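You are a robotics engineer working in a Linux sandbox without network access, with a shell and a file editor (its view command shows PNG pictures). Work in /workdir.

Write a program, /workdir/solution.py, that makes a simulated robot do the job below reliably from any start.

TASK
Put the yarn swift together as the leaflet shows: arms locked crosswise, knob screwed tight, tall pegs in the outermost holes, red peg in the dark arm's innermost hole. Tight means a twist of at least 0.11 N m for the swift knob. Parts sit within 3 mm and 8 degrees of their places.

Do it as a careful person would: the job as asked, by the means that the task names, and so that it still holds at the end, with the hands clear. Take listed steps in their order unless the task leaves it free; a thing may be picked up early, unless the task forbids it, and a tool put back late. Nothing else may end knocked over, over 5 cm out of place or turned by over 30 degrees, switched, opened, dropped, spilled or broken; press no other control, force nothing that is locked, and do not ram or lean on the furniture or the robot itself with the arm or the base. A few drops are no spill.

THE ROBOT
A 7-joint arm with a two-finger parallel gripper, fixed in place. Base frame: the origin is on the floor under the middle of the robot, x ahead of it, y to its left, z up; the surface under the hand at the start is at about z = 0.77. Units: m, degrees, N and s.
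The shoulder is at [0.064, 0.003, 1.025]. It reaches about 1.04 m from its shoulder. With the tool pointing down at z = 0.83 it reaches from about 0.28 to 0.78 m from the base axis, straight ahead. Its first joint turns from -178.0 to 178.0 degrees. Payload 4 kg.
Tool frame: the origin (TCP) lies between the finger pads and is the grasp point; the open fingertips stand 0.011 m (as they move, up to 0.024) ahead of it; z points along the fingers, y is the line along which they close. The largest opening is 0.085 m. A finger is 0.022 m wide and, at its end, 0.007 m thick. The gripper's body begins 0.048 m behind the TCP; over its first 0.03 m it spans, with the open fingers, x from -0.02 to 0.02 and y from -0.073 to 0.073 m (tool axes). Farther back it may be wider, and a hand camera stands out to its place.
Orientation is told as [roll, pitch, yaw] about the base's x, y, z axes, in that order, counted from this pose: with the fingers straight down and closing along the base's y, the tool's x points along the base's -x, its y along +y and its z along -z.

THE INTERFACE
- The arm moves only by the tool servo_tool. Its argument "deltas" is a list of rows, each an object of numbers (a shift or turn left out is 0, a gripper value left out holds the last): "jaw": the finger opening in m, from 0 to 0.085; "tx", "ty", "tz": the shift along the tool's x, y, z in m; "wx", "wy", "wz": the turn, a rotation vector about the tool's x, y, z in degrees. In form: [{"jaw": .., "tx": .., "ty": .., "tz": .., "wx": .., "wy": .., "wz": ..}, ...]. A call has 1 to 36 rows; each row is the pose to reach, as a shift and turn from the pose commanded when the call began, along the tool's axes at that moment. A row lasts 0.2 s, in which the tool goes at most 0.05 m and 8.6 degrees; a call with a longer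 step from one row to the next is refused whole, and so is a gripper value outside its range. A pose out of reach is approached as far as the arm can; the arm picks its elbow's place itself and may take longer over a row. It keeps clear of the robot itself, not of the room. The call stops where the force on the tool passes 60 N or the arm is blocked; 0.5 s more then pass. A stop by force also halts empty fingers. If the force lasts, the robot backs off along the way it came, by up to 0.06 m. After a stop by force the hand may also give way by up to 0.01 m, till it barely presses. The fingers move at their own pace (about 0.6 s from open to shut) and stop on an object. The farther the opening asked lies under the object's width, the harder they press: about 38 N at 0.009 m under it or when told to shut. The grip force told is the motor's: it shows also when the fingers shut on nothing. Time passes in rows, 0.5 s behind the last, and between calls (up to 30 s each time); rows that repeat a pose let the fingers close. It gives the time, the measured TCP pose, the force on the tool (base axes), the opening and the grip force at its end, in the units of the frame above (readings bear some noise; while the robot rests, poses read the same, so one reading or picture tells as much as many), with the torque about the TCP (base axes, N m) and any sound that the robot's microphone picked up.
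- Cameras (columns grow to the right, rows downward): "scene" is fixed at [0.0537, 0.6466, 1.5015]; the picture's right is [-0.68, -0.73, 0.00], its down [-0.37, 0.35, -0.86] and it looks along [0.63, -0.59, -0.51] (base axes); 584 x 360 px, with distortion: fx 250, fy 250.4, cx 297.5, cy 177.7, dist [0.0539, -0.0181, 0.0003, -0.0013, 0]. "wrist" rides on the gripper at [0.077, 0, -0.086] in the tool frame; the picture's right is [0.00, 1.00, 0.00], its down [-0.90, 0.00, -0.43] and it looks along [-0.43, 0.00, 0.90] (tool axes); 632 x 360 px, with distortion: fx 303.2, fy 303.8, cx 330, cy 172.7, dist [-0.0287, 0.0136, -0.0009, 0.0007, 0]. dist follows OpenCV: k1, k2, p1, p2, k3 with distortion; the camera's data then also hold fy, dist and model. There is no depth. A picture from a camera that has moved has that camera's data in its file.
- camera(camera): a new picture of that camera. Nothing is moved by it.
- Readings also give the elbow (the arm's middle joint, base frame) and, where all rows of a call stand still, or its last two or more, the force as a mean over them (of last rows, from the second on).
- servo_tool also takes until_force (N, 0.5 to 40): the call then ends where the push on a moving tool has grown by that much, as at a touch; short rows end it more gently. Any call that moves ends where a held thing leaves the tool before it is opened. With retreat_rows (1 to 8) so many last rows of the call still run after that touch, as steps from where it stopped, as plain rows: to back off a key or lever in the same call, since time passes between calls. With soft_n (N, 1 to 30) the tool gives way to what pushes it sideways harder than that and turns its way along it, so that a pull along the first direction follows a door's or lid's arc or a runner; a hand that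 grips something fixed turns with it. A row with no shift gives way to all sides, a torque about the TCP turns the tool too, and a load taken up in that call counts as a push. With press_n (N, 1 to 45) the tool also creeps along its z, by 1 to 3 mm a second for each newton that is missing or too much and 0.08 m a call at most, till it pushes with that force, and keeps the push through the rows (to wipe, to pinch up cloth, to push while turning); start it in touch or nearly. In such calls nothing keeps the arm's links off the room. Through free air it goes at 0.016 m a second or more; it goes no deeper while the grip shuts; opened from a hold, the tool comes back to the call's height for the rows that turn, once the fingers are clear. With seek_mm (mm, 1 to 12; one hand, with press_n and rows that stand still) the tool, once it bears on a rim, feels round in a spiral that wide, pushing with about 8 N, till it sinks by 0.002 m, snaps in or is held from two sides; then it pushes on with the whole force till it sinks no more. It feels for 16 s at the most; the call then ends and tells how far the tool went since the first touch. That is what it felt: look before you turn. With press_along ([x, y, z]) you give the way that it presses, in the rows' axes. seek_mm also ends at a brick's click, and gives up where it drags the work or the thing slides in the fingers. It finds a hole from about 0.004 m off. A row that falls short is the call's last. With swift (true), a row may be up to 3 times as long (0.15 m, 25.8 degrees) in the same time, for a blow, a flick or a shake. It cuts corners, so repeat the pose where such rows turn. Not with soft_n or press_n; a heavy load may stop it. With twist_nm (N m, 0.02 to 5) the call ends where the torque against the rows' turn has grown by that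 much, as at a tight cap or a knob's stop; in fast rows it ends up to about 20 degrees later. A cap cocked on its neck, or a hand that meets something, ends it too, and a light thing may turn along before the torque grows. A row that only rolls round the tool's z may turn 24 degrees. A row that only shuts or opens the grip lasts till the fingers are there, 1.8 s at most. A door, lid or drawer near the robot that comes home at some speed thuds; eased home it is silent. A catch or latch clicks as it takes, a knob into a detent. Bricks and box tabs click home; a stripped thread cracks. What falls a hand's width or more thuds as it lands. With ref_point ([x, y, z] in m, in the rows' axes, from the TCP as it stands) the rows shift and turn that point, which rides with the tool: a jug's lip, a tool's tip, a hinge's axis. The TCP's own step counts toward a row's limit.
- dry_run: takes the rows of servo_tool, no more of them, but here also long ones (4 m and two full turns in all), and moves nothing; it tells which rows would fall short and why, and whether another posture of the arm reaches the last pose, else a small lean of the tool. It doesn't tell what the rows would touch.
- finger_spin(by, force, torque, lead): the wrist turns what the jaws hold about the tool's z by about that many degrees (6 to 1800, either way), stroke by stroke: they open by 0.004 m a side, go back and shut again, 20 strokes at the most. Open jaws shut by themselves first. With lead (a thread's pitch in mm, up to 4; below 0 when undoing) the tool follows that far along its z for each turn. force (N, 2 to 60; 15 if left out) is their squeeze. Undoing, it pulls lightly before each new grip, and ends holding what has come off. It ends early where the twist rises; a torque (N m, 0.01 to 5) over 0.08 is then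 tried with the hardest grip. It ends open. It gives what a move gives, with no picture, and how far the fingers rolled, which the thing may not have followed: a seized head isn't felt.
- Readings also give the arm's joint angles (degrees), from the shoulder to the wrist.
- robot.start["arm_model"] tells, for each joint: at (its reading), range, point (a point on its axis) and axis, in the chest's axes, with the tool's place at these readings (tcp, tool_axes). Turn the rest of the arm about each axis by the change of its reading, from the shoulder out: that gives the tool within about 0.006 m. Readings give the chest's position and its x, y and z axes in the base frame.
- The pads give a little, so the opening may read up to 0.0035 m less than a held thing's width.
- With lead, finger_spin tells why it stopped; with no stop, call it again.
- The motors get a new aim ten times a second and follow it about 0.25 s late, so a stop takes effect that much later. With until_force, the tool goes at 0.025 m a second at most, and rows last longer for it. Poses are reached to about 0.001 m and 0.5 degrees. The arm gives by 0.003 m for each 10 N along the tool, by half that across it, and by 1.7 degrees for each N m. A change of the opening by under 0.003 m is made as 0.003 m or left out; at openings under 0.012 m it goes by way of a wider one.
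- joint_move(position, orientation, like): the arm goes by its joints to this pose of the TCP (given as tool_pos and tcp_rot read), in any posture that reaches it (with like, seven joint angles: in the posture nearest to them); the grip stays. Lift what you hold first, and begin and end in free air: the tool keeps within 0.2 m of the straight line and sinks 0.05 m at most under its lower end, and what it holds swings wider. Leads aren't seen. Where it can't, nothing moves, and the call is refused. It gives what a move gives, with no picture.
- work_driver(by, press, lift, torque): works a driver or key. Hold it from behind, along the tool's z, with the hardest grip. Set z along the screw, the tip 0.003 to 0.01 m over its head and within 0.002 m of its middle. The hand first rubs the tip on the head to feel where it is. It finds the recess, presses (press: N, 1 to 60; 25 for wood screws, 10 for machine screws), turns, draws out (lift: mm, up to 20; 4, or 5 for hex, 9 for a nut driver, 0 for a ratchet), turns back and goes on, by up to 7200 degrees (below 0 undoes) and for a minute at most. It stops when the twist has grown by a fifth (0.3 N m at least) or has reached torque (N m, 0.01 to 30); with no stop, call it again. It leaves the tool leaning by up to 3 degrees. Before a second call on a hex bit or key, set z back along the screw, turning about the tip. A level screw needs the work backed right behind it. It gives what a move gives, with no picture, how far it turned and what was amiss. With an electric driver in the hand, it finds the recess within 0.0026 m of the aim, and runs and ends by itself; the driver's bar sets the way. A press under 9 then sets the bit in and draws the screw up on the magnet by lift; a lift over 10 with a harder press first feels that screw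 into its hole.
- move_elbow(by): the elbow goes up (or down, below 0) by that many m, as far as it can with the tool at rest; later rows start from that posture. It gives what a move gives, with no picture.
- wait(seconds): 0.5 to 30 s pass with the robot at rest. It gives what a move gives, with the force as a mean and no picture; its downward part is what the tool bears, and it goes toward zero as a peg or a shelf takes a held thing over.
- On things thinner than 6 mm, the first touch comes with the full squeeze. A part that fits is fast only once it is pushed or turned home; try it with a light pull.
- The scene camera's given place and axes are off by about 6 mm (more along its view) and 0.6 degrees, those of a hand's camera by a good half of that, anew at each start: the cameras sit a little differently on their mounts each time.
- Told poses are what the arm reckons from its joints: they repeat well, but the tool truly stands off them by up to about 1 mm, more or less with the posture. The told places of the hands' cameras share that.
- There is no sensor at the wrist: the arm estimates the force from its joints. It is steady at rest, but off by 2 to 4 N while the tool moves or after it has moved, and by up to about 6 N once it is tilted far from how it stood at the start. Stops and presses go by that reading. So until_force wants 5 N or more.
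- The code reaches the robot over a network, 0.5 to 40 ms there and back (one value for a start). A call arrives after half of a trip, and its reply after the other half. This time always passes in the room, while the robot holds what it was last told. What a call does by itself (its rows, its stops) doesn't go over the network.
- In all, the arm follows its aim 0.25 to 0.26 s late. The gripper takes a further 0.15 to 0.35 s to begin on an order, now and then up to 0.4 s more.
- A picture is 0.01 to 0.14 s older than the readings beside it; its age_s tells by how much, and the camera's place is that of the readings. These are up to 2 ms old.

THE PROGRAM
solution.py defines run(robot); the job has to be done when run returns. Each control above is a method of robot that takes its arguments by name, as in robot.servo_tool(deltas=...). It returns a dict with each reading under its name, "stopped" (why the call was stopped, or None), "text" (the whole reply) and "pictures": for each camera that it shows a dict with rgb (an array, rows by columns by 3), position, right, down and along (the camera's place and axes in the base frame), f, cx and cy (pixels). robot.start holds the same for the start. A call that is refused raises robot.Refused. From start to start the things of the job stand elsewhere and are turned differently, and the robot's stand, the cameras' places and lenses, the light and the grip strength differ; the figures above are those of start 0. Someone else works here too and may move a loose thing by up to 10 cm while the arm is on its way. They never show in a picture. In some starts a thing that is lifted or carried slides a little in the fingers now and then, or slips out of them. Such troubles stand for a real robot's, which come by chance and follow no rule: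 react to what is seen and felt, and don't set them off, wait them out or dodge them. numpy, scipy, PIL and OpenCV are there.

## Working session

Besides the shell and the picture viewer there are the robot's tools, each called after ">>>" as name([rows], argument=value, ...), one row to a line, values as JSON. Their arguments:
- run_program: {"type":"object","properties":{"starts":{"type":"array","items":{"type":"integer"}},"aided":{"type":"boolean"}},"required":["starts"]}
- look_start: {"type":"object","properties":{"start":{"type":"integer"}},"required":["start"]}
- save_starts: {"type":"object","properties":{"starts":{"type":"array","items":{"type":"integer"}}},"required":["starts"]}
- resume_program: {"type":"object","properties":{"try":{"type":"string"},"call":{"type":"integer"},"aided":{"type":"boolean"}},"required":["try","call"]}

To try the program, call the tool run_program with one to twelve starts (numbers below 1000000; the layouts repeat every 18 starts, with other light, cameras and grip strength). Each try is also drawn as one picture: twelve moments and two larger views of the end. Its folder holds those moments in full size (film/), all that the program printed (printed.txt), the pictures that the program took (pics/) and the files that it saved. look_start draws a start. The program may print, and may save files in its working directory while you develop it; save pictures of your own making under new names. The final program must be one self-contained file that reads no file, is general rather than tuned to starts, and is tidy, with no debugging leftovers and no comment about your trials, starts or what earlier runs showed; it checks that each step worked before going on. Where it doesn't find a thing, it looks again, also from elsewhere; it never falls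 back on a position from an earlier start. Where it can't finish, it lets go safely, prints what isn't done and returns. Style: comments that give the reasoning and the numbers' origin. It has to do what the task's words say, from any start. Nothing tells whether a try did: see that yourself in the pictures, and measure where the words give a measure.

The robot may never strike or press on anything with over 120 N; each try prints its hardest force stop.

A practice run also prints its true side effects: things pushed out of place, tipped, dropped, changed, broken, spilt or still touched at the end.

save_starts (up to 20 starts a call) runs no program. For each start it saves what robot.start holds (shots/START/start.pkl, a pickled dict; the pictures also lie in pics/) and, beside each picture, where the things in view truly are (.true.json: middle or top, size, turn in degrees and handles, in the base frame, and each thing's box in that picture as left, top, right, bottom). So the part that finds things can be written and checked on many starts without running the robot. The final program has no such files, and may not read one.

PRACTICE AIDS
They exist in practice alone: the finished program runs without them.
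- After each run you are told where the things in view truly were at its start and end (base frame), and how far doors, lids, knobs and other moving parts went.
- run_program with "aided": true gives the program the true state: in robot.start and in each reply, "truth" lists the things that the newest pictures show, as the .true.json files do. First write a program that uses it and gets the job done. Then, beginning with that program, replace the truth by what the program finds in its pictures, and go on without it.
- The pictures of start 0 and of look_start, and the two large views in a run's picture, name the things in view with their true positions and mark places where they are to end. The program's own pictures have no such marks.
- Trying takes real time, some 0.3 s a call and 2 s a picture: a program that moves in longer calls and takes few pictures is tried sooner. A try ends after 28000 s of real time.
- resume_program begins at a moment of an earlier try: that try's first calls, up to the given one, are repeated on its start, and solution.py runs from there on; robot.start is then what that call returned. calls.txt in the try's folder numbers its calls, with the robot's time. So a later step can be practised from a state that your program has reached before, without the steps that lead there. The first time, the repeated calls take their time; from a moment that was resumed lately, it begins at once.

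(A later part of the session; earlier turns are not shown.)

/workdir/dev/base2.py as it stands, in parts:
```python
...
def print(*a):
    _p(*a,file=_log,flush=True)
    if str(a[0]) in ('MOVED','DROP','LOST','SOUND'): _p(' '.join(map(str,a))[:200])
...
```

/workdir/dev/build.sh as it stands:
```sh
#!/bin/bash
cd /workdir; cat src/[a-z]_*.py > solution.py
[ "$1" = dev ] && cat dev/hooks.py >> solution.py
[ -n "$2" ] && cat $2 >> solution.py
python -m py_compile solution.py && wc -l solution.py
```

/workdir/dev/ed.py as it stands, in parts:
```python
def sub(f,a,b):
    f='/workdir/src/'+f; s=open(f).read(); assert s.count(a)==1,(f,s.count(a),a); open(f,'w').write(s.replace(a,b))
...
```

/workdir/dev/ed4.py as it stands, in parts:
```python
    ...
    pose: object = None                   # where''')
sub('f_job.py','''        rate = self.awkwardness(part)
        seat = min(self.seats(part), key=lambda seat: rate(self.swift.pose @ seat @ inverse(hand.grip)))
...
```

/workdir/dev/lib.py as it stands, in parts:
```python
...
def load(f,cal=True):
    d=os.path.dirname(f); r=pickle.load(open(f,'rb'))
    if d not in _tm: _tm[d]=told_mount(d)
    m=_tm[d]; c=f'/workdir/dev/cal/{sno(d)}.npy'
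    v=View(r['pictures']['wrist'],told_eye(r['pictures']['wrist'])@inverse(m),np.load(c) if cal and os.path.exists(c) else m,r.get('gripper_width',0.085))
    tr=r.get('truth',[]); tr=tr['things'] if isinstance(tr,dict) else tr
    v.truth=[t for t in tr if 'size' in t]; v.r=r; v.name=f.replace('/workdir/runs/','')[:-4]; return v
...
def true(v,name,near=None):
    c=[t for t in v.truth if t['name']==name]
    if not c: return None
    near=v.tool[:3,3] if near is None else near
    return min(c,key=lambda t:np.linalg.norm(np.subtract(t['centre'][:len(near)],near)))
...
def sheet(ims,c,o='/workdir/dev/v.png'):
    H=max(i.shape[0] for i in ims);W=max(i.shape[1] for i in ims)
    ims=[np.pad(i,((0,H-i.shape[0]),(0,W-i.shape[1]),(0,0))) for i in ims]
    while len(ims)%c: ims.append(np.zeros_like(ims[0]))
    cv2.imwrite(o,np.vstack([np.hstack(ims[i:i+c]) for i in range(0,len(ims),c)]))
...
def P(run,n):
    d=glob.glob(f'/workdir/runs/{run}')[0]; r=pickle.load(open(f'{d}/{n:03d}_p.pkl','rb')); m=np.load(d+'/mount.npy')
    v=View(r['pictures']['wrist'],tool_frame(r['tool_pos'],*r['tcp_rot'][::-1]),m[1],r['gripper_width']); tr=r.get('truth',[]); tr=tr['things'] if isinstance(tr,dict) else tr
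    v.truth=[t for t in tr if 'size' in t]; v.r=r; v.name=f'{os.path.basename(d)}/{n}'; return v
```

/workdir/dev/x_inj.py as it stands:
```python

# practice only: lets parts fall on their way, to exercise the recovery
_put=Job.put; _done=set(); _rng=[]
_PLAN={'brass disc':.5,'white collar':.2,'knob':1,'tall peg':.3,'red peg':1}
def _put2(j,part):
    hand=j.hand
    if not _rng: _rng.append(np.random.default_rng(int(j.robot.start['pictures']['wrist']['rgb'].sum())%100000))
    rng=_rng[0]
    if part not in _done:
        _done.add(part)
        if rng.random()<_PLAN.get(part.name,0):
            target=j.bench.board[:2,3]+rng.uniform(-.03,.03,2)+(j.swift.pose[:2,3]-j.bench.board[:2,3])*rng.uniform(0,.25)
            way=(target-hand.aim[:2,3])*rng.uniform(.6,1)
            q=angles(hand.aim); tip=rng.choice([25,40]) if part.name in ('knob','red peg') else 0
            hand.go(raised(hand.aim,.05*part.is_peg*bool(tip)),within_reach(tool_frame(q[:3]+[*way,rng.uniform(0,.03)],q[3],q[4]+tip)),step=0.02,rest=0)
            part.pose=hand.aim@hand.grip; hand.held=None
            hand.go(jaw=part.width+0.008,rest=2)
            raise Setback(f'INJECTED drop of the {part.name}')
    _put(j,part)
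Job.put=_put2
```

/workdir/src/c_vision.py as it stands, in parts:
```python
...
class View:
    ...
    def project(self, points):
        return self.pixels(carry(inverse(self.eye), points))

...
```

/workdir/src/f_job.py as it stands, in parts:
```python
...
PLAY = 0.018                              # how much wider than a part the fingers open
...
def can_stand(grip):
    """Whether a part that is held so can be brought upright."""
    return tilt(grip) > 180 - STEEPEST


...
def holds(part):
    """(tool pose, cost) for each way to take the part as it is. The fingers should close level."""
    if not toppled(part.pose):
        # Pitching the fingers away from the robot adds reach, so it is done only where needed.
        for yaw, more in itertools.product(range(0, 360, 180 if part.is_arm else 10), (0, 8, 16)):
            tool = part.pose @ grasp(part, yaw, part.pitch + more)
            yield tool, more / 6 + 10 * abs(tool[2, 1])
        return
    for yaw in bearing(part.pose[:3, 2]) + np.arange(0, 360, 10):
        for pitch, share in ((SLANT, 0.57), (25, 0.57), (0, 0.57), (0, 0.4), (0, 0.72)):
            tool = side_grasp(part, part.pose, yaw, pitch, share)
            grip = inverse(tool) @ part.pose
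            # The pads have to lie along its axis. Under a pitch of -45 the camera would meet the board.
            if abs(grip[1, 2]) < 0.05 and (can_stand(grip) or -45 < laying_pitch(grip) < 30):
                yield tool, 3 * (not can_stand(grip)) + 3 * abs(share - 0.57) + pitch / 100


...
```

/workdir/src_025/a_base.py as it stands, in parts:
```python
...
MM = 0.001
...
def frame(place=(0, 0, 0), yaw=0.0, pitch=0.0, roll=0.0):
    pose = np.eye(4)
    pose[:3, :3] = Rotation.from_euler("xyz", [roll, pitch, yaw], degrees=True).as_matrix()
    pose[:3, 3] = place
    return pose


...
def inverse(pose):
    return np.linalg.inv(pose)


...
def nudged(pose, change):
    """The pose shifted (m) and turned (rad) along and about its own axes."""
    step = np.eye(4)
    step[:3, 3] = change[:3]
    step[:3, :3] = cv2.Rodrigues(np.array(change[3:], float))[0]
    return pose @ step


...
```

```bash
cd /workdir; sed -n 255,275p runs/028_start39/calls.txt | cut -c1-330; ls runs/028_start39 | head -5; ls runs/028_start39/film | head -20; python - <<'E'
import pickle
for n in (107,108,109,112,113):
    r=pickle.load(open(f'/workdir/runs/028_start39/{n:03d}_p.pkl','rb'))
    print(n,r['tool_pos'],r['tcp_rot'],r['force'],[ (t['name'],t['centre'],t['tilt']) for t in (r['truth']['things'] if isinstance(r['truth'],dict) else r['truth']) if 'knob' in t['name'] and 'centre' in t])
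E
```

```text
255 582.8 s servo_tool
256 582.8 s camera
257 585.8 s servo_tool
258 585.8 s camera
259 588.9 s servo_tool
260 591.0 s servo_tool
261 593.4 s servo_tool
262 593.4 s camera
263 595.9 s servo_tool
264 595.9 s camera
265 608.4 s servo_tool
266 608.4 s camera
267 611.8 s servo_tool
268 611.8 s camera
269 614.7 s servo_tool
270 614.7 s camera
271 618.3 s servo_tool
272 619.8 s servo_tool
273 621.3 s servo_tool
274 686.1 s finger_spin
275 687.1 s servo_tool
000_p.pkl
001_p.pkl
002_p.pkl
003_p.pkl
004_p.pkl
00_0s.png
01_32s.png
02_59s.png
03_101s.png
04_156s.png
05_198s.png
06_279s.png
07_349s.png
08_441s.png
09_572s.png
10_802s.png
11_956s.png
107 [0.5522, -0.0023, 0.9392] [0.0, -0.2, 166.0] [2.8, -1.5, 0.6] [('swift knob', [0.552, -0.002, 0.925], 0)]
108 [0.5516, -0.0025, 0.9091] [-0.1, -0.2, 166.0] [0.4, -1.3, -0.3] [('swift knob', [0.551, -0.002, 0.895], 0)]
109 [0.6001, 0.033, 1.0879] [0.2, 0.2, 165.9] [-1.4, -1.2, 0.5] [('swift knob', [0.6, 0.033, 1.074], 3)]
112 [0.5506, -0.0024, 0.9077] [0.0, 1.8, -154.3] [-0.4, 0.5, -0.6] [('swift knob', [0.551, -0.002, 0.894], 1)]
113 [0.5507, -0.0026, 0.9089] [0.2, 2.3, -154.3] [0.5, 0.0, 0.1] [('swift knob', [0.551, -0.002, 0.895], 1)]
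```

```bash
cd /workdir; grep -h "CALL servo_tool" runs/*/log.txt | sed -E 's/^\[[^]]*\] //' | cut -c1-110 | sed -E 's/[0-9.-]+/N/g' | sort | uniq -c | sort -rn | head -20; cat runs/026_start31/calls.txt | grep -v -E "servo_tool$|camera$" | head -20
```

```text
     27 CALL servo_tool stopped in row N: the force on the tool changed by as much as was asked; the commanded pose no
     14 CALL servo_tool stopped in row N: the held thing left the tool; the commanded pose is now the measured one [N
     14 CALL servo_tool None [N, N, N] [N, N, N] N ['out of reach, approached as far as the
      9 CALL servo_tool None [N, N, N] [N, N, N] N ['out of reach, approached as far as th
      4 CALL servo_tool None [N, N, N] [N, N, N] N ['out of reach, approached as far as the 
      2 CALL servo_tool stopped in row N: the force on the tool changed by as much as was asked; the commanded pose n
      2 CALL servo_tool None [N, N, N] [N, N, N] N ['out of reach, approached as far as the a
      2 CALL servo_tool None [N, N, N] [N, N, N] N ['heard: thud']
      1 CALL servo_tool None [N, N, N] [N, N, N] N ['out of reach, approached as far as t
      1 CALL servo_tool None [N, N, N] [N, N, N] N ['heard: thud, thud']
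2 9.7 s joint_move
25 47.2 s move_elbow
135 342.9 s finger_spin
137 403.5 s finger_spin
139 459.3 s finger_spin
141 461.8 s move_elbow
369 1018.6 s move_elbow
```

```bash
cd /workdir; dev/build.sh dev dev/x_inj.py
```

```text
1447 solution.py
```

>>> run_program(starts=[2,7,13], aided=true)

```text
start 2: the program ran to its end; ended at 1197 s after 422 calls; force stops 0; side effects: none; picture: runs/029_start2/film.png
truly, at the start (base frame, m): swift foot middle [0.458, 0.096, 0.823], turned -178.0 degrees; brass bearing disc middle [0.473, 0.381, 0.802], turned -87.0 degrees; light swift arm middle [0.571, -0.384, 0.799], turned -5.0 degrees; dark swift arm middle [0.577, -0.318, 0.799], turned -5.0 degrees; white collar middle [0.477, 0.293, 0.801], turned -87.0 degrees; tall swift peg middle [0.328, 0.405, 0.842], turned -87.0 degrees; tall swift peg middle [0.331, 0.355, 0.842], turned -87.0 degrees; tall swift peg middle [0.333, 0.305, 0.842], turned -87.0 degrees; tall swift peg middle [0.336, 0.255, 0.842], turned -87.0 degrees; short red peg middle [0.397, 0.393, 0.812], turned -87.0 degrees; swift knob middle [0.401, 0.313, 0.811], turned -87.0 degrees; arm rest board middle [0.574, -0.351, 0.78], turned -95.0 degrees
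truly, at the end (base frame, m): swift foot middle [0.458, 0.096, 0.823], turned -178.0 degrees; brass bearing disc middle [0.458, 0.096, 0.826], turned -117.0 degrees; light swift arm middle [0.459, 0.095, 0.841], turned 59.0 degrees; dark swift arm middle [0.458, 0.095, 0.841], turned -31.0 degrees; white collar middle [0.458, 0.096, 0.855], turned -75.0 degrees; tall swift peg middle [0.278, 0.204, 0.895], turned -97.0 degrees; tall swift peg middle [0.638, -0.013, 0.895], turned 29.0 degrees; tall swift peg middle [0.349, -0.084, 0.895], turned -117.0 degrees; short red peg middle [0.381, 0.142, 0.865], turned -108.0 degrees; swift knob middle [0.458, 0.096, 0.877], turned 154.0 degrees; arm rest board middle [0.574, -0.351, 0.78], turned -95.0 degrees
Setback: INJECTED drop of the knob.
Setback: the arm was stopped on its way.
Setback: the knob is no longer where it was.
Setback: INJECTED drop of the tall peg.
Setback: INJECTED drop of the red peg.
The swift is put together.

start 7: the program ran to its end; ended at 1385 s after 522 calls; force stops 0; side effects: none; picture: runs/029_start7/film.png
truly, at the start (base frame, m): swift foot middle [0.506, 0.003, 0.823], turned -23.0 degrees; brass bearing disc middle [0.529, 0.378, 0.802], turned -81.0 degrees; light swift arm middle [0.579, -0.393, 0.799], turned 7.0 degrees; dark swift arm middle [0.571, -0.328, 0.799], turned 7.0 degrees; white collar middle [0.543, 0.291, 0.801], turned -81.0 degrees; tall swift peg middle [0.383, 0.387, 0.842], turned -81.0 degrees; tall swift peg middle [0.391, 0.338, 0.842], turned -81.0 degrees; tall swift peg middle [0.398, 0.288, 0.842], turned -81.0 degrees; tall swift peg middle [0.406, 0.239, 0.842], turned -81.0 degrees; short red peg middle [0.453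, 0.382, 0.812], turned -81.0 degrees; swift knob middle [0.465, 0.303, 0.811], turned -81.0 degrees; peg board middle [0.482, 0.326, 0.783], turned -81.0 degrees
truly, at the end (base frame, m): swift foot middle [0.505, 0.003, 0.823], turned -24.0 degrees; brass bearing disc middle [0.505, 0.004, 0.826], turned -67.0 degrees; light swift arm middle [0.506, 0.004, 0.841], turned 48.0 degrees; dark swift arm middle [0.506, 0.004, 0.841], turned -43.0 degrees; white collar middle [0.505, 0.004, 0.855], turned -105.0 degrees; tall swift peg middle [0.351, 0.146, 0.895], turned 107.0 degrees; tall swift peg middle [0.647, 0.158, 0.895], turned -45.0 degrees; tall swift peg middle [0.364, -0.151, 0.895], turned -30.0 degrees; tall swift peg middle [0.66, -0.139, 0.895], turned 43.0 degrees; short red peg middle [0.439, 0.065, 0.865], turned -108.0 degrees; swift knob middle [0.505, 0.003, 0.877], turned -166.0 degrees; peg board middle [0.481, 0.326, 0.783], turned -81.0 degrees
Setback: INJECTED drop of the brass disc.
Setback: the light arm slipped out of the fingers.
Setback: INJECTED drop of the knob.
Setback: the knob is no longer where it was.
Setback: INJECTED drop of the tall peg.
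Setback: INJECTED drop of the red peg.
Setback: the red peg missed its place.
The swift is put together.

start 13: the program ran to its end; ended at 890 s after 356 calls; force stops 0; side effects: none; picture: runs/029_start13/film.png
truly, at the start (base frame, m): swift foot middle [0.529, 0.188, 0.823], turned 96.0 degrees; brass bearing disc middle [0.574, 0.536, 0.802], turned -86.0 degrees; light swift arm middle [0.606, -0.223, 0.799], turned -17.0 degrees; dark swift arm middle [0.625, -0.16, 0.799], turned -17.0 degrees; white collar middle [0.581, 0.448, 0.801], turned -86.0 degrees; tall swift peg middle [0.43, 0.556, 0.842], turned -86.0 degrees; tall swift peg middle [0.433, 0.506, 0.842], turned -86.0 degrees; tall swift peg middle [0.437, 0.457, 0.842], turned -86.0 degrees; tall swift peg middle [0.441, 0.407, 0.842], turned -86.0 degrees; short red peg middle [0.498, 0.546, 0.812], turned -86.0 degrees; swift knob middle [0.504, 0.467, 0.811], turned -86.0 degrees; peg board middle [0.523, 0.488, 0.783], turned -86.0 degrees
truly, at the end (base frame, m): swift foot middle [0.529, 0.188, 0.823], turned 96.0 degrees; light swift arm middle [0.529, 0.188, 0.841], turned 48.0 degrees; dark swift arm middle [0.529, 0.187, 0.841], turned -42.0 degrees; white collar middle [0.529, 0.187, 0.855], turned -78.0 degrees; tall swift peg middle [0.43, 0.556, 0.842], turned -86.0 degrees; tall swift peg middle [0.433, 0.506, 0.842], turned -86.0 degrees; tall swift peg middle [0.437, 0.457, 0.842], turned -86.0 degrees; tall swift peg middle [0.441, 0.407, 0.842], turned -86.0 degrees; short red peg middle [0.498, 0.546, 0.812], turned -86.0 degrees; swift knob middle [0.625, 0.528, 0.814], turned -145.0 degrees; peg board middle [0.523, 0.488, 0.783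], turned -86.0 degrees; checked napkin middle [0.819, 0.515, 0.807], its own corners [[0.9, 0.42, 0.783], [0.746, 0.555, 0.775], [0.858, 0.597, 0.775], [0.88, 0.572, 0.775]], 23% lying open; linen tray middle [0.84, 0.515, 0.781], turned -90.0 degrees
Setback: the dark arm slipped out of the fingers.
Setback: INJECTED drop of the knob.
Setback: the arm was stopped on its way.
Setback: the arm was stopped on its way.
Setback: the arm was stopped on its way.
Setback: the arm was stopped on its way.
Setback: the arm was stopped on its way.
Not done: put the knob in place; put the tall peg in place; put the tall peg in place; put the tall peg in place; put the tall peg in place; put the red peg in place; screw the knob tight.
```

```bash
cd /workdir; grep -n -A14 "INJECTED drop of the knob" runs/029_start13/log.txt | cut -c1-200 | tail -3;  grep -E "PICK knob|CALL servo|SETBACK|follow knob" runs/029_start13/log.txt | cut -c1-260; echo; grep -E "sits (tall|red)|RATTLE" runs/029_start2/log.txt | tail -8 | cut -c1-200; echo; grep -B14 -A3 "red peg missed" runs/029_start7/log.txt | cut -c1-220
```

```text
147-[ 414.9 c192 p77]   at [0.387, 0.459, 1.0, 229.86, 30.889, 0.0] [52, 19, -5, 102, 11, 29, -15]
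148-[ 414.9 c193 p78]   cand red peg 3 0.14 0.74 [0.499, 0.547, 0.779] t0 err [ 1.1  0.4 -0.5] tilt 0.2/0
149-[ 414.9 c193 p78]   cand tall peg 3 0.14 0.62 [0.441, 0.407, 0.779] t0 | 0.51 [0.434, 0.506, 0.779] t0 | 0.49 [0.43, 0.556, 0.779] t0 err [-0.1 -0.5 -0.5] tilt 0.1/0
[ 205.6 c96 p38] CALL servo_tool stopped in row 5: the held thing left the tool; the commanded pose is now the measured one [0.5612, -0.1512, 0.9364] [-0.6, -0.5, 1.5] 0.0 ['stopped in row 5: the held thing left the tool; the commanded pose is now the measured
[ 205.6 c96 p38] SETBACK the dark arm slipped out of the fingers
[ 349.1 c164 p67] PICK knob [0.505, 0.467, 0.796] tilt 0 heading 0
[ 353.4 c166 p68]   follow knob 0.74 err [ 1.2 -0.4  0.5] tilt 0.0/0 moved 0.3 -0.0
[ 356.6 c168 p69]   follow knob 0.69 err [ 1.1 -0.3  0.5] tilt 0.0/0 moved 0.1 0.0
[ 363.1 c172 p69] SETBACK INJECTED drop of the knob
[ 423.4 c199 p81] PICK knob [0.633, 0.513, 0.814] tilt 90 heading 118
[ 458.2 c201 p82]   follow knob 0.60 err [ 0.9 -1.7  0. ] tilt 90.0/90 moved 0.4 0.7
[ 459.9 c202 p82] CALL servo_tool None [0.601, 0.5133, 0.8772] [-0.2, 0.1, 0.9] 0.0544 ['out of reach, approached as far as the arm can: row 2 (row 2: joint 4 at its end (1 is at the shoulder); short by 0.01 m and 0.0 degrees)']
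[ 459.9 c202 p82] SETBACK the arm was stopped on its way
[ 529.6 c237 p97] PICK knob [0.637, 0.516, 0.81] tilt 91 heading 124
[ 564.8 c239 p98]   follow knob 0.72 err [ 6.4 -1.6 -4.3] tilt 90.8/90 moved 3.6 0.8
[ 566.5 c240 p98] CALL servo_tool None [0.5862, 0.49, 0.8701] [-1.3, 0.2, 0.1] 0.0544 ['out of reach, approached as far as the arm can: row 2 (row 2: joint 4 at its end (1 is at the shoulder); short by 0.007 m and 0.0 degrees)']
[ 566.5 c240 p98] SETBACK the arm was stopped on its way
[ 635.5 c273 p113] PICK knob [0.638, 0.516, 0.81] tilt 92 heading 123
[ 670.4 c275 p114]   follow knob 0.70 err [ 3.9 -1.1 -4.6] tilt 91.7/90 moved 2.2 -0.2
[ 672.1 c276 p114] CALL servo_tool None [0.5944, 0.5081, 0.8735] [-0.8, -0.1, 1.2] 0.0544 ['out of reach, approached as far as the arm can: row 2 (row 2: joint 4 at its end (1 is at the shoulder); short by 0.006 m and 0.0 degrees)']
[ 672.1 c276 p114] SETBACK the arm was stopped on its way
[ 742.5 c311 p129] PICK knob [0.638, 0.516, 0.81] tilt 92 heading 122
[ 774.5 c313 p130]   follow knob 0.66 err [ 3.6 -1.1 -4.9] tilt 92.0/90 moved 2.4 -0.5
[ 776.5 c314 p130] CALL servo_tool None [0.5969, 0.5101, 0.873] [-2.0, 0.3, 0.1] 0.0544 ['out of reach, approached as far as the arm can: row 2 (row 2: joint 4 at its end (1 is at the shoulder); short by 0.004 m and 0.0 degrees)']
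[ 776.5 c314 p130] SETBACK the arm was stopped on its way
[ 850.6 c349 p145] PICK knob [0.635, 0.514, 0.814] tilt 91 heading 123
[ 881.8 c351 p146]   follow knob 0.72 err [ 2.1 -2.6 -0.4] tilt 91.3/90 moved 1.7 0.6
[ 883.6 c352 p146] CALL servo_tool None [0.5924, 0.5076, 0.8782] [-0.3, -0.1, 0.6] 0.0544 ['out of reach, approached as far as the arm can: row 2 (row 2: joint 4 at its end (1 is at the shoulder); short by 0.006 m and 0.0 degrees)']
[ 883.6 c352 p146] SETBACK the arm was stopped on its way

[1178.1 c415 p155]   sits tall peg False 0.01 err [1.1 0.8 0.5] tilt 0.0/0 off nominal [-0.3 -0.4  0. ]
[1186.3 c417 p156]   sits tall peg True 0.77 err [0.5 0.6 0.5] tilt 0.3/0 off nominal [-0.1  0.1  0. ]
[1186.3 c417 p156]   sits tall peg True 0.62 err [ 0.5 -0.1  0.5] tilt 0.2/0 off nominal [0.5 0.5 0. ]
[1186.3 c417 p156]   sits tall peg True 0.63 err [ 0.4 -0.   0.5] tilt 0.2/0 off nominal [ 0.9 -0.2  0. ]
[1186.3 c417 p156]   sits tall peg False 0.00 err [0.3 0.3 0.5] tilt 0.0/0 off nominal [-0.1  0.3  0. ]
[1193.4 c419 p157]   sits tall peg True 0.64 err [-0.2  0.5  0.5] tilt 0.1/0 off nominal [-0.2 -0.   0. ]
[1193.4 c419 p157]   sits red peg True 0.71 err [0.4 1.  0.5] tilt 0.4/0 off nominal [-0.8  0.6  0. ]
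[1197.1 c422 p159] RATTLE 0 0 5 []

[1300.0 c483 p180]   at [0.486, 0.292, 0.862, 270.0, -0.018, 0.0] [23, 40, -19, 87, 15, 56, 44]
[1300.0 c484 p181]   grip red peg 0.70 err [-0.2  0.2  0.5] tilt 90.3/90 w 0.0152 in tool [37.5  0.1 17.7]
[1303.2 c485 p181] CALL servo_tool stopped in row 12: the force on the tool changed by as much as was asked; the commanded pose now lies on the row's line, as far along as the tool got [0.4859, 0.2918, 0.8224] [1.3, -0.8
[1306.2 c487 p181] PICK red peg [0.486, 0.329, 0.804] tilt 90 heading -90
[1309.0 c488 p181]   at [0.486, 0.28, 0.877, 269.983, 50.0, 0.0] [-30, 58, -59, 109, -7, 23, 88]
[1309.0 c489 p182]   follow red peg 0.59 err [0.2 0.1 0.1] tilt 90.1/90 moved 0.6 28.5
[1312.2 c491 p183]   follow red peg 0.55 err [ 0.2 -0.1  0.1] tilt 90.1/90 moved 0.2 -1.4
[1315.1 c493 p183] PUT red peg
[1319.6 c494 p183]   at [0.444, 0.082, 0.933, 257.013, -40.052, 0.16] [23, 39, -16, 89, 34, 89, 27]
[1319.6 c495 p184]   grip red peg 0.60 err [ 0.4 -0.5 -0.5] tilt 0.8/0 w 0.0156 in tool [17.6 -0.1 48.6]
[1319.6 c495 p184]   follow foot 0.74 err [ 0.9  0.4 -0.2] tilt 0.0/0 moved 0.0 -0.1
[1323.5 c497 p185]   grip red peg 0.54 err [0.1 0.2 0.4] tilt 0.1/0 w 0.0156 in tool [17.7 -0.1 48.2]
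[1323.5 c497 p185]   follow foot 0.72 err [ 0.9  0.4 -0.2] tilt 0.0/0 moved 0.0 0.1
[1328.0 c499 p186]   sits red peg False -0.06 err [0.1 0.2 2.4] tilt 0.4/0 off nominal [0.2 0.5 0. ]
[1328.0 c499 p186] SETBACK the red peg missed its place
[1333.6 c501 p186]   at [0.47, 0.051, 1.09, 256.839, 0.0, 0.0] [-6, 15, -18, 82, 5, 84, 65]
[1333.6 c502 p187]   grip red peg 0.61 err [-0.2 -0.3 -0.4] tilt 41.1/40 w 0.0152 in tool [19.4 -0.1 50.5]
[1336.1 c503 p187]   at [0.559, 0.03, 1.09, 256.839, 0.0, 0.0] [-6, 27, -17, 64, 8, 90, 68]
```

View /workdir/runs/029_start2/film.png

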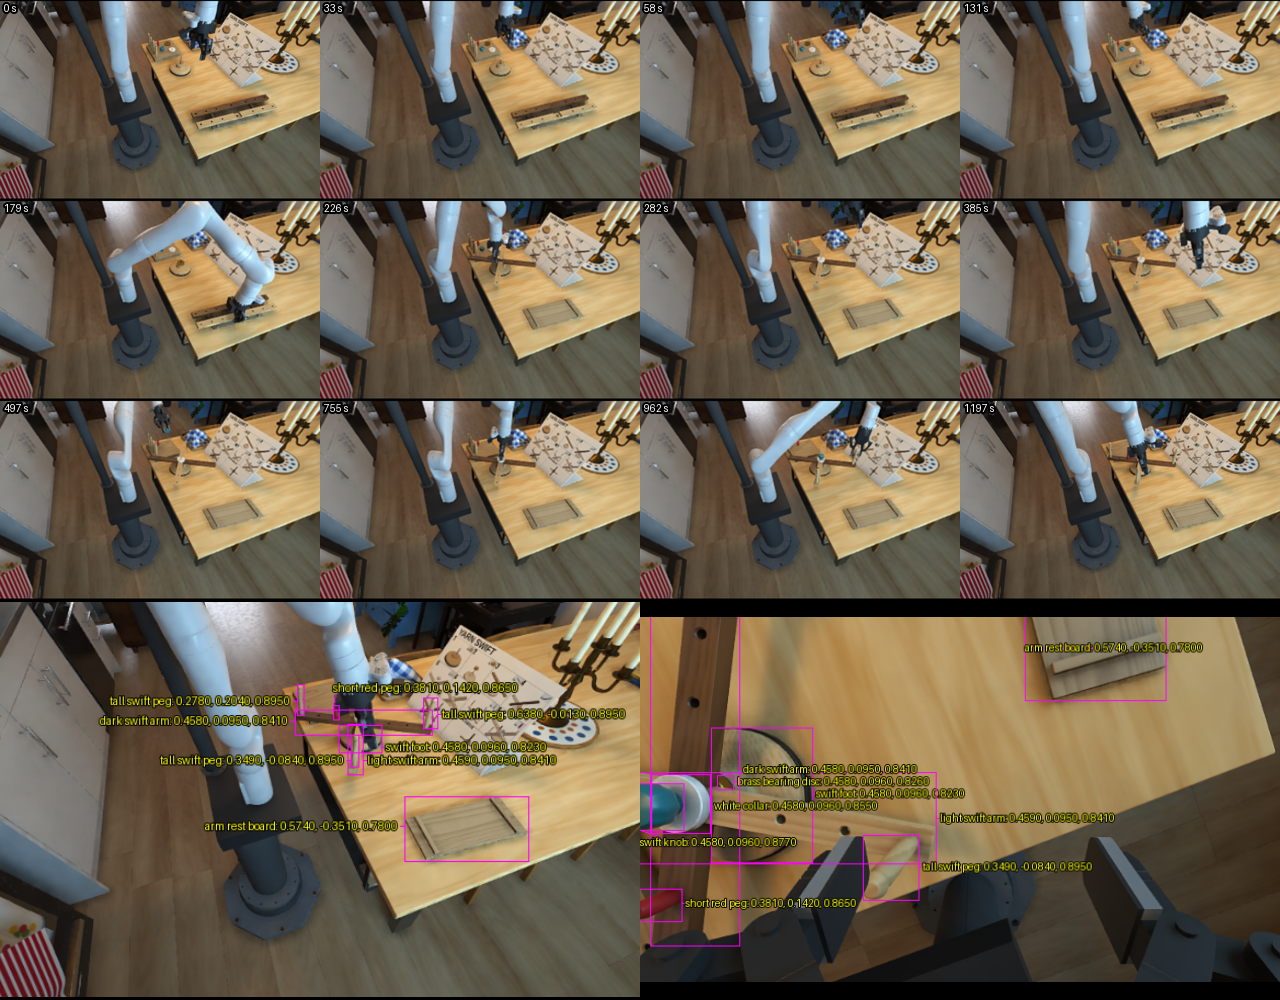

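```bash
cd /workdir/dev; python - <<'E'
from ed import *
sub('f_job.py','''                yield tool, 3 * (not can_stand(grip)) + 3 * abs(share - 0.57) + pitch / 100
''','''                cost = 3 * (not can_stand(grip)) + 3 * abs(share - 0.57) + pitch / 100
                yield tool, cost
                # Swung round the part's axis, the hand reaches 4 cm farther, but its lower finger lets it bite less deep.
                for swing in (-8, 8):
                    shallower = (part.width + PLAY) / 2 * np.sin(np.radians(abs(swing))) + MM
                    yield nudged(part.pose @ frame(yaw=swing) @ inverse(grip), [0, 0, -shallower, 0, 0, 0]), cost + 8
''')
E
cat ed.py | head -20; cd ..; grep -n "Swung" -A4 src/f_job.py; awk 'length>120{print FILENAME": "FNR}' src/*.py; sed -n 168,176p runs/029_start13/calls.txt
```

```text
def sub(f,a,b):
    f='/workdir/src/'+f; s=open(f).read(); assert s.count(a)==1,(f,s.count(a),a); open(f,'w').write(s.replace(a,b))
def cut(f,a,b,new):
    f='/workdir/src/'+f; s=open(f).read(); i=s.index(a); j=s.index(b,i) if b else len(s); open(f,'w').write(s[:i]+new+s[j:])
58:                # Swung round the part's axis, the hand reaches 4 cm farther, but its lower finger lets it bite less deep.
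59-                for swing in (-8, 8):
60-                    shallower = (part.width + PLAY) / 2 * np.sin(np.radians(abs(swing))) + MM
61-                    yield nudged(part.pose @ frame(yaw=swing) @ inverse(grip), [0, 0, -shallower, 0, 0, 0]), cost + 8
62-
src/f_job.py: 58
168 356.6 s camera
169 358.7 s servo_tool
170 360.0 s servo_tool
171 361.5 s servo_tool
172 363.1 s servo_tool
173 364.6 s servo_tool
174 366.7 s servo_tool
175 371.2 s servo_tool
176 375.3 s servo_tool
```

```bash
cd /workdir/dev; python - <<'E'
from ed import *
sub('f_job.py','''                # Swung round the part's axis, the hand reaches 4 cm farther, but its lower finger lets it bite less deep.
''','''                # Swung round the part's axis, the hand reaches 4 cm farther, but has to bite less deep.
''')
E
cd ..; dev/build.sh dev dev/x_inj.py
```

```text
1452 solution.py
```

>>> run_program(starts=[13], aided=true)

```text
start 13: the program ran to its end; ended at 864 s after 330 calls; force stops 0; side effects: none; picture: runs/030_start13/film.png
truly, at the start (base frame, m): swift foot middle [0.529, 0.188, 0.823], turned 96.0 degrees; brass bearing disc middle [0.574, 0.536, 0.802], turned -86.0 degrees; light swift arm middle [0.606, -0.223, 0.799], turned -17.0 degrees; dark swift arm middle [0.625, -0.16, 0.799], turned -17.0 degrees; white collar middle [0.581, 0.448, 0.801], turned -86.0 degrees; tall swift peg middle [0.43, 0.556, 0.842], turned -86.0 degrees; tall swift peg middle [0.433, 0.506, 0.842], turned -86.0 degrees; tall swift peg middle [0.437, 0.457, 0.842], turned -86.0 degrees; tall swift peg middle [0.441, 0.407, 0.842], turned -86.0 degrees; short red peg middle [0.498, 0.546, 0.812], turned -86.0 degrees; swift knob middle [0.504, 0.467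, 0.811], turned -86.0 degrees; peg board middle [0.523, 0.488, 0.783], turned -86.0 degrees
truly, at the end (base frame, m): swift foot middle [0.529, 0.188, 0.823], turned 96.0 degrees; light swift arm middle [0.53, 0.188, 0.841], turned 48.0 degrees; dark swift arm middle [0.529, 0.187, 0.841], turned -42.0 degrees; white collar middle [0.529, 0.187, 0.855], turned -78.0 degrees; tall swift peg middle [0.43, 0.556, 0.842], turned -86.0 degrees; tall swift peg middle [0.433, 0.506, 0.842], turned -86.0 degrees; tall swift peg middle [0.437, 0.457, 0.842], turned -86.0 degrees; tall swift peg middle [0.441, 0.407, 0.842], turned -86.0 degrees; short red peg middle [0.498, 0.546, 0.812], turned -86.0 degrees; swift knob middle [0.454, 0.477, 0.814], turned -89.0 degrees; peg board middle [0.523, 0.488, 0.783], turned -86.0 degrees; checked napkin middle [0.819, 0.515, 0.807], its own corners [[0.9, 0.42, 0.783], [0.746, 0.555, 0.775], [0.858, 0.597, 0.775], [0.88, 0.572, 0.775]], 23% lying open; linen tray middle [0.84, 0.515, 0.781], turned -90.0 degrees
Setback: the brass disc slipped out of the fingers.
Setback: INJECTED drop of the knob.
Setback: the arm was stopped on its way.
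Setback: the knob is no longer where it was.
Setback: the arm was stopped on its way.
Setback: the arm was stopped on its way.
Setback: the arm was stopped on its way.
Not done: put the knob in place; put the tall peg in place; put the tall peg in place; put the tall peg in place; put the tall peg in place; put the red peg in place; screw the knob tight.
```

```bash
cd /workdir; grep -E -A3 "PICK knob|CALL servo" runs/030_start13/log.txt | grep -v "cand" | cut -c1-240 | tail -48
```

```text
[ 149.3 c64 p27] CALL servo_tool stopped in row 4: the held thing left the tool; the commanded pose is now the measured one [0.5733, 0.5351, 0.8614] [-0.3, 0.5, -0.4] 0.0216 ['stopped in row 4: the held thing left the tool; the commanded po
[ 149.3 c64 p27] SETBACK the brass disc slipped out of the fingers
[ 163.3 c69 p27]   at [0.502, -0.29, 1.12, 150.0, 22.0, 0.0] [-23, 14, 15, 82, -6, 64, 9]
[ 166.9 c71 p28]   at [0.58, 0.0, 1.12, 180.0, 22.0, 0.0] [0, 13, 1, 82, 0, 63, 0]
--
[ 357.0 c167 p67] PICK knob [0.505, 0.467, 0.796] tilt 0 heading 0
[ 361.3 c168 p67]   at [0.505, 0.467, 0.881, 190.0, 0.0, 0.0] [45, 55, -4, 50, 3, 76, -38]
[ 361.3 c169 p68]   follow knob 0.74 err [ 1.3 -0.6  0.5] tilt 0.0/0 moved 0.7 -0.0
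[ 364.5 c171 p69]   follow knob 0.68 err [ 1.5 -0.3  0.5] tilt 0.0/0 moved 0.4 -0.0
--
[ 432.5 c202 p81] PICK knob [0.454, 0.477, 0.796] tilt 0 heading 0
[ 465.8 c203 p81]   at [0.454, 0.474, 0.883, 260.0, 16.0, 0.0] [35, 43, -20, 80, 6, 46, 28]
[ 465.8 c204 p82]   follow knob 0.41 err [ 0.6  0.5 -2.5] tilt 0.0/94 moved 0.4 -0.0
[ 468.2 c205 p82] CALL servo_tool stopped in row 4: the force on the tool changed by as much as was asked; the commanded pose now lies on the row's line, as far along as the tool got [0.454, 0.4762, 0.8604] [-0.3, 0.3, 0.8] 0.0544 ["stopped
[ 468.2 c205 p82] SETBACK the arm was stopped on its way
[ 480.9 c209 p82]   at [0.502, -0.29, 1.12, 150.0, 22.0, 0.0] [-25, 14, 13, 82, -6, 63, 9]
[ 484.7 c211 p83]   at [0.58, 0.0, 1.12, 180.0, 22.0, 0.0] [-1, 12, -1, 83, 0, 63, 0]
--
[ 529.0 c232 p94] PICK knob [0.442, 0.478, 0.806] tilt 82 heading 0
[ 562.8 c233 p94]   at [0.464, 0.477, 0.875, 181.464, 0.072, -7.931] [43, 47, -7, 67, 0, 60, -46]
[ 562.8 c234 p95] SETBACK the knob is no longer where it was
[ 562.8 c234 p95]   follow knob 0.14 err [ 2.9  1.  -6.2] tilt 82.5/94 moved 0.0 0.0
--
[ 624.0 c261 p107] PICK knob [0.455, 0.477, 0.796] tilt 0 heading 0
[ 657.4 c262 p107]   at [0.454, 0.474, 0.883, 260.0, 16.0, 0.0] [30, 44, -28, 79, 16, 47, 22]
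[ 657.4 c263 p108]   follow knob 0.44 err [ 0.7 -0.3 -2.5] tilt 0.0/94 moved 0.4 0.0
[ 659.7 c264 p108] CALL servo_tool stopped in row 3: the force on the tool changed by as much as was asked; the commanded pose now lies on the row's line, as far along as the tool got [0.4547, 0.4745, 0.8606] [-0.8, 1.0, 0.5] 0.0544 ["stopp
[ 659.7 c264 p108] SETBACK the arm was stopped on its way
[ 664.8 c267 p108] CALL move_elbow None [0.4544, 0.4737, 0.9894] [0.0, 1.1, 0.1] 0.0724 ['out of reach, approached as far as the arm can: row 1']
[ 673.4 c269 p108]   at [0.502, -0.29, 1.12, 150.0, 22.0, 0.0] [-27, 14, 10, 81, -5, 64, 7]
--
[ 722.8 c292 p120] PICK knob [0.455, 0.477, 0.796] tilt 0 heading 0
[ 756.2 c293 p120]   at [0.454, 0.474, 0.883, 260.0, 16.0, 0.0] [32, 44, -26, 79, 14, 47, 23]
[ 756.2 c294 p121]   follow knob 0.44 err [ 0.7 -0.2 -2.5] tilt 0.0/94 moved 0.0 0.0
[ 758.5 c295 p121] CALL servo_tool stopped in row 4: the force on the tool changed by as much as was asked; the commanded pose now lies on the row's line, as far along as the tool got [0.4551, 0.475, 0.8605] [-0.6, 1.1, 1.3] 0.0544 ["stoppe
[ 758.5 c295 p121] SETBACK the arm was stopped on its way
[ 763.7 c298 p121] CALL move_elbow None [0.4549, 0.4737, 0.9894] [0.6, 0.6, -0.3] 0.0724 ['out of reach, approached as far as the arm can: row 1']
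[ 772.4 c300 p121]   at [0.502, -0.29, 1.12, 150.0, 22.0, 0.0] [-23, 14, 15, 81, -7, 64, 9]
--
[ 821.5 c323 p133] PICK knob [0.455, 0.477, 0.796] tilt 0 heading 0
[ 854.8 c324 p133]   at [0.454, 0.474, 0.883, 260.0, 16.0, 0.0] [33, 43, -22, 80, 9, 46, 26]
[ 854.8 c325 p134]   follow knob 0.45 err [ 0.6 -0.3 -2.5] tilt 0.0/94 moved 0.1 0.0
[ 857.1 c326 p134] CALL servo_tool stopped in row 3: the force on the tool changed by as much as was asked; the commanded pose now lies on the row's line, as far along as the tool got [0.4549, 0.4749, 0.8608] [0.0, 0.0, 1.6] 0.0544 ["stoppe
[ 857.1 c326 p134] SETBACK the arm was stopped on its way
[ 863.8 c330 p134] END cpu 409.50861081600004
```

```bash
cd /workdir/dev; cat lib.py | head -70; cat e2.py; grep -E "cand knob" ../runs/030_start13/log.txt | cut -c1-240
```

```text
import glob,pickle,os,time
for _f in sorted(glob.glob('/workdir/src/[a-z]_*.py')): exec(compile(open(_f).read(),_f,'exec'))
RUNS=sorted(glob.glob('/workdir/runs/01[12]_start*'),key=lambda d:int(d.split('start')[1]))
def sno(d): return int(d.split('start')[1].split('/')[0])
def told_mount(d):
    s=pickle.load(open(f'/workdir/shots/{sno(d)}/start.pkl','rb'))
    r,p,y=s['tcp_rot']; return inverse(tool_frame(s['tool_pos'],y,p,r))@told_eye(s['pictures']['wrist'])
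_tm={}
def load(f,cal=True):
    d=os.path.dirname(f); r=pickle.load(open(f,'rb'))
    if d not in _tm: _tm[d]=told_mount(d)
    m=_tm[d]; c=f'/workdir/dev/cal/{sno(d)}.npy'
    v=View(r['pictures']['wrist'],told_eye(r['pictures']['wrist'])@inverse(m),np.load(c) if cal and os.path.exists(c) else m,r.get('gripper_width',0.085))
    tr=r.get('truth',[]); tr=tr['things'] if isinstance(tr,dict) else tr
    v.truth=[t for t in tr if 'size' in t]; v.r=r; v.name=f.replace('/workdir/runs/','')[:-4]; return v
def pic(d,tag,cal=True):
    g=sorted(glob.glob(f'{d}/[0-9][0-9][0-9]_{tag}.pkl')); return load(g[-1],cal) if g else None
def true(v,name,near=None):
    c=[t for t in v.truth if t['name']==name]
    if not c: return None
    near=v.tool[:3,3] if near is None else near
    return min(c,key=lambda t:np.linalg.norm(np.subtract(t['centre'][:len(near)],near)))
def overlay(v,items,sc=3,crop=None,pad=25,gain=1):
    im=cv2.resize(np.clip(v.rgb[:,:,::-1]*gain,0,255).astype(np.uint8),None,fx=sc,fy=sc,interpolation=cv2.INTER_CUBIC); al=[]
    for it in items:
        _,uv,_,_=v.outline(it[0],it[1],it[2] if len(it)>2 else ()); al.append(uv)
        for x,y in np.round((uv+.5)*sc-.5).astype(int): im[y:y+1+(sc<3),x:x+1+(sc<3)]=(0,255,0)
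    if crop:
        al=np.vstack(al); c=(al.min(0)+al.max(0))/2 if len(al) else v.middle
        im=cv2.getRectSubPix(im,(int(crop[0]*sc),int(crop[1]*sc)),tuple(map(float,np.round(c*sc))))
    cv2.putText(im,v.name[4:],(3,12),0,0.4,(0,255,255),1); return im
def sheet(ims,c,o='/workdir/dev/v.png'):
    H=max(i.shape[0] for i in ims);W=max(i.shape[1] for i in ims)
    ims=[np.pad(i,((0,H-i.shape[0]),(0,W-i.shape[1]),(0,0))) for i in ims]
    while len(ims)%c: ims.append(np.zeros_like(ims[0]))
    cv2.imwrite(o,np.vstack([np.hstack(ims[i:i+c]) for i in range(0,len(ims),c)]))
np.set_printoptions(precision=2,suppress=True,linewidth=200)
def P(run,n):
    d=glob.glob(f'/workdir/runs/{run}')[0]; r=pickle.load(open(f'{d}/{n:03d}_p.pkl','rb')); m=np.load(d+'/mount.npy')
    v=View(r['pictures']['wrist'],tool_frame(r['tool_pos'],*r['tcp_rot'][::-1]),m[1],r['gripper_width']); tr=r.get('truth',[]); tr=tr['things'] if isinstance(tr,dict) else tr
    v.truth=[t for t in tr if 'size' in t]; v.r=r; v.name=f'{os.path.basename(d)}/{n}'; return v
from drops import *
import sys
def bench_from(V,skip):
    b=Bench(type('H',(),{'held':None})()); T={(t['name'],tuple(np.round(t['centre'],2))):t for v in V for t in v.truth}
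    free=list(b.parts)
    for t in T.values():
        if np.linalg.norm(np.subtract(t['centre'],skip['centre']))<.002: continue
        if t['name']=='swift foot': b.swift.pose=frame([*t['centre'][:2],TABLE]); continue
        p=next((p for p in free if NAME.get(p.name)==t['name']),None)
        if p and t['tilt'] in (0,180): free.remove(p); p.pose=frame(t['centre'],0,t['tilt'])@frame(-p.shape.height/2*UP)
        elif p and p.is_peg:
            best=max(((support(V,p.shape,q),q) for y in range(0,360,3) for q in [frame(t['centre'],y,t['tilt'])@frame(-p.shape.height/2*UP)]),key=lambda f:f[0]); free.remove(p); p.pose=best[1]
    return b,free
seen={}; k=0
for run,nm,n,spot in drops():
    v=P(run,n); T=[t for t in v.truth if t['name']==NAME[nm] and not (nm=='tall peg' and abs(t['centre'][2]-.8415)<.002) and (run,tuple(t['centre'])) not in seen]
    if not T: continue
    t=min(T,key=lambda t:np.linalg.norm(t['centre'][:2]-spot)); seen[run,tuple(t['centre'])]=1
    k+=1
    if k%2!=int(sys.argv[1]) or (len(sys.argv)>2 and sys.argv[2] not in nm): continue
    V=[P(run,n+k) for k in range(3)]; b,free=bench_from(V,t); part=next(p for p in free if p.name==nm); part.upset=True
    t0=time.time(); c=b.candidates(part,V,spot,0.14)
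    far=[f for f in c if np.linalg.norm(centre(part.shape,f[1])-t['centre'])>.006 or (abs(tilt(f[1])-t['tilt'])>30 and 'r' not in nm[-1] and 'disc' not in nm)]
    flip=[f for f in c if c and f[1][:3,2]@c[0][1][:3,2]<-.5]
    print(run[-2:],nm,n,'z',t['centre'][2],'tilt',t['tilt'],'|',*( [f'{c[0][0]:.2f}',np.round((centre(part.shape,c[0][1])-t['centre'])*1000,1),f'{tilt(c[0][1]):.0f}'] if c else ['NONE']),'| wrong',*([f'{far[0][0]:.2f}',np.round((centre(part.shape,far[0][1])-t['centre'])*1000),f'{tilt(far[0][1]):.0f}'] if far else []),'flip',f'{flip[0][0]:.2f}' if flip else '',f'{time.time()-t0:.0f}s',flush=True)
[ 103.2 c51 p22]   cand knob 3 0.6 0.77 [0.505, 0.467, 0.796] t0 | 0.62 [0.503, 0.476, 0.77] t0 err [ 0.8 -0.3  0.5] tilt 0.0/0
[ 129.4 c58 p25]   cand knob 3 0.14 0.81 [0.505, 0.467, 0.796] t0 | 0.58 [0.51, 0.47, 0.77] t0 err [ 0.8 -0.5  0.5] tilt 0.0/0
[ 221.4 c94 p39]   cand knob 3 0.6 0.78 [0.505, 0.466, 0.796] t0 | 0.62 [0.503, 0.476, 0.77] t0 | 0.61 [0.774, 0.416, 0.796] t0 err [ 0.9 -0.6  0.5] tilt 0.0/0
[ 221.4 c94 p39]   cand knob 3 0.14 0.81 [0.505, 0.467, 0.796] t0 | 0.58 [0.507, 0.475, 0.77] t0 err [ 0.7 -0.4  0.5] tilt 0.0/0
[ 432.5 c202 p81]   cand knob 3 0.14 0.55 [0.454, 0.477, 0.796] t0 | 0.52 [0.468, 0.473, 0.804] t54 | 0.51 [0.438, 0.475, 0.814] t46 err [ 0.5  0.1 -2.5] tilt 0.0/94
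[ 529.0 c232 p94]   cand knob 3 0.14 0.59 [0.442, 0.478, 0.806] t82 | 0.56 [0.455, 0.477, 0.796] t0 | 0.52 [0.468, 0.473, 0.804] t54 err [ 2.9  1.  -6.2] tilt 82.5/94
[ 624.0 c261 p107]   cand knob 3 0.14 0.55 [0.455, 0.477, 0.796] t0 | 0.53 [0.468, 0.474, 0.804] t54 | 0.51 [0.456, 0.474, 0.8] t9 err [ 0.6  0.2 -2.5] tilt 0.0/94
[ 722.8 c292 p120]   cand knob 3 0.14 0.57 [0.455, 0.477, 0.796] t0 | 0.52 [0.468, 0.472, 0.804] t54 | 0.50 [0.437, 0.476, 0.819] t43 err [ 0.8 -0.2 -2.5] tilt 0.0/94
[ 821.5 c323 p133]   cand knob 3 0.14 0.56 [0.455, 0.477, 0.796] t0 | 0.51 [0.468, 0.472, 0.804] t54 | 0.49 [0.458, 0.474, 0.8] t12 err [ 0.7 -0.2 -2.5] tilt 0.0/94
```

```bash
cd /workdir/dev; cat > g1.py <<'E'
from lib import *
ims=[]
for n in (76,77,78,79,80,81,82,95):
    v=P('030_start13',n); t=true(v,'swift knob')
    if not t: continue
    print(n,t['centre'],t['tilt'])
    u=v.project(np.array(t['centre']))
    im=cv2.resize(np.clip(v.rgb[:,:,::-1],0,255).astype(np.uint8),None,fx=3,fy=3,interpolation=cv2.INTER_CUBIC)
    im=cv2.getRectSubPix(im,(400,400),tuple(map(float,u*3))); cv2.putText(im,str(n),(3,12),0,0.5,(0,255,255),1); ims.append(im)
sheet(ims,4)
E
python g1.py
```

```text
76 [0.454, 0.477, 0.814] 94
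77 [0.454, 0.477, 0.814] 94
78 [0.454, 0.477, 0.814] 94
79 [0.454, 0.477, 0.814] 94
80 [0.454, 0.477, 0.814] 94
81 [0.454, 0.477, 0.814] 94
82 [0.454, 0.477, 0.814] 94
95 [0.454, 0.477, 0.814] 94
```

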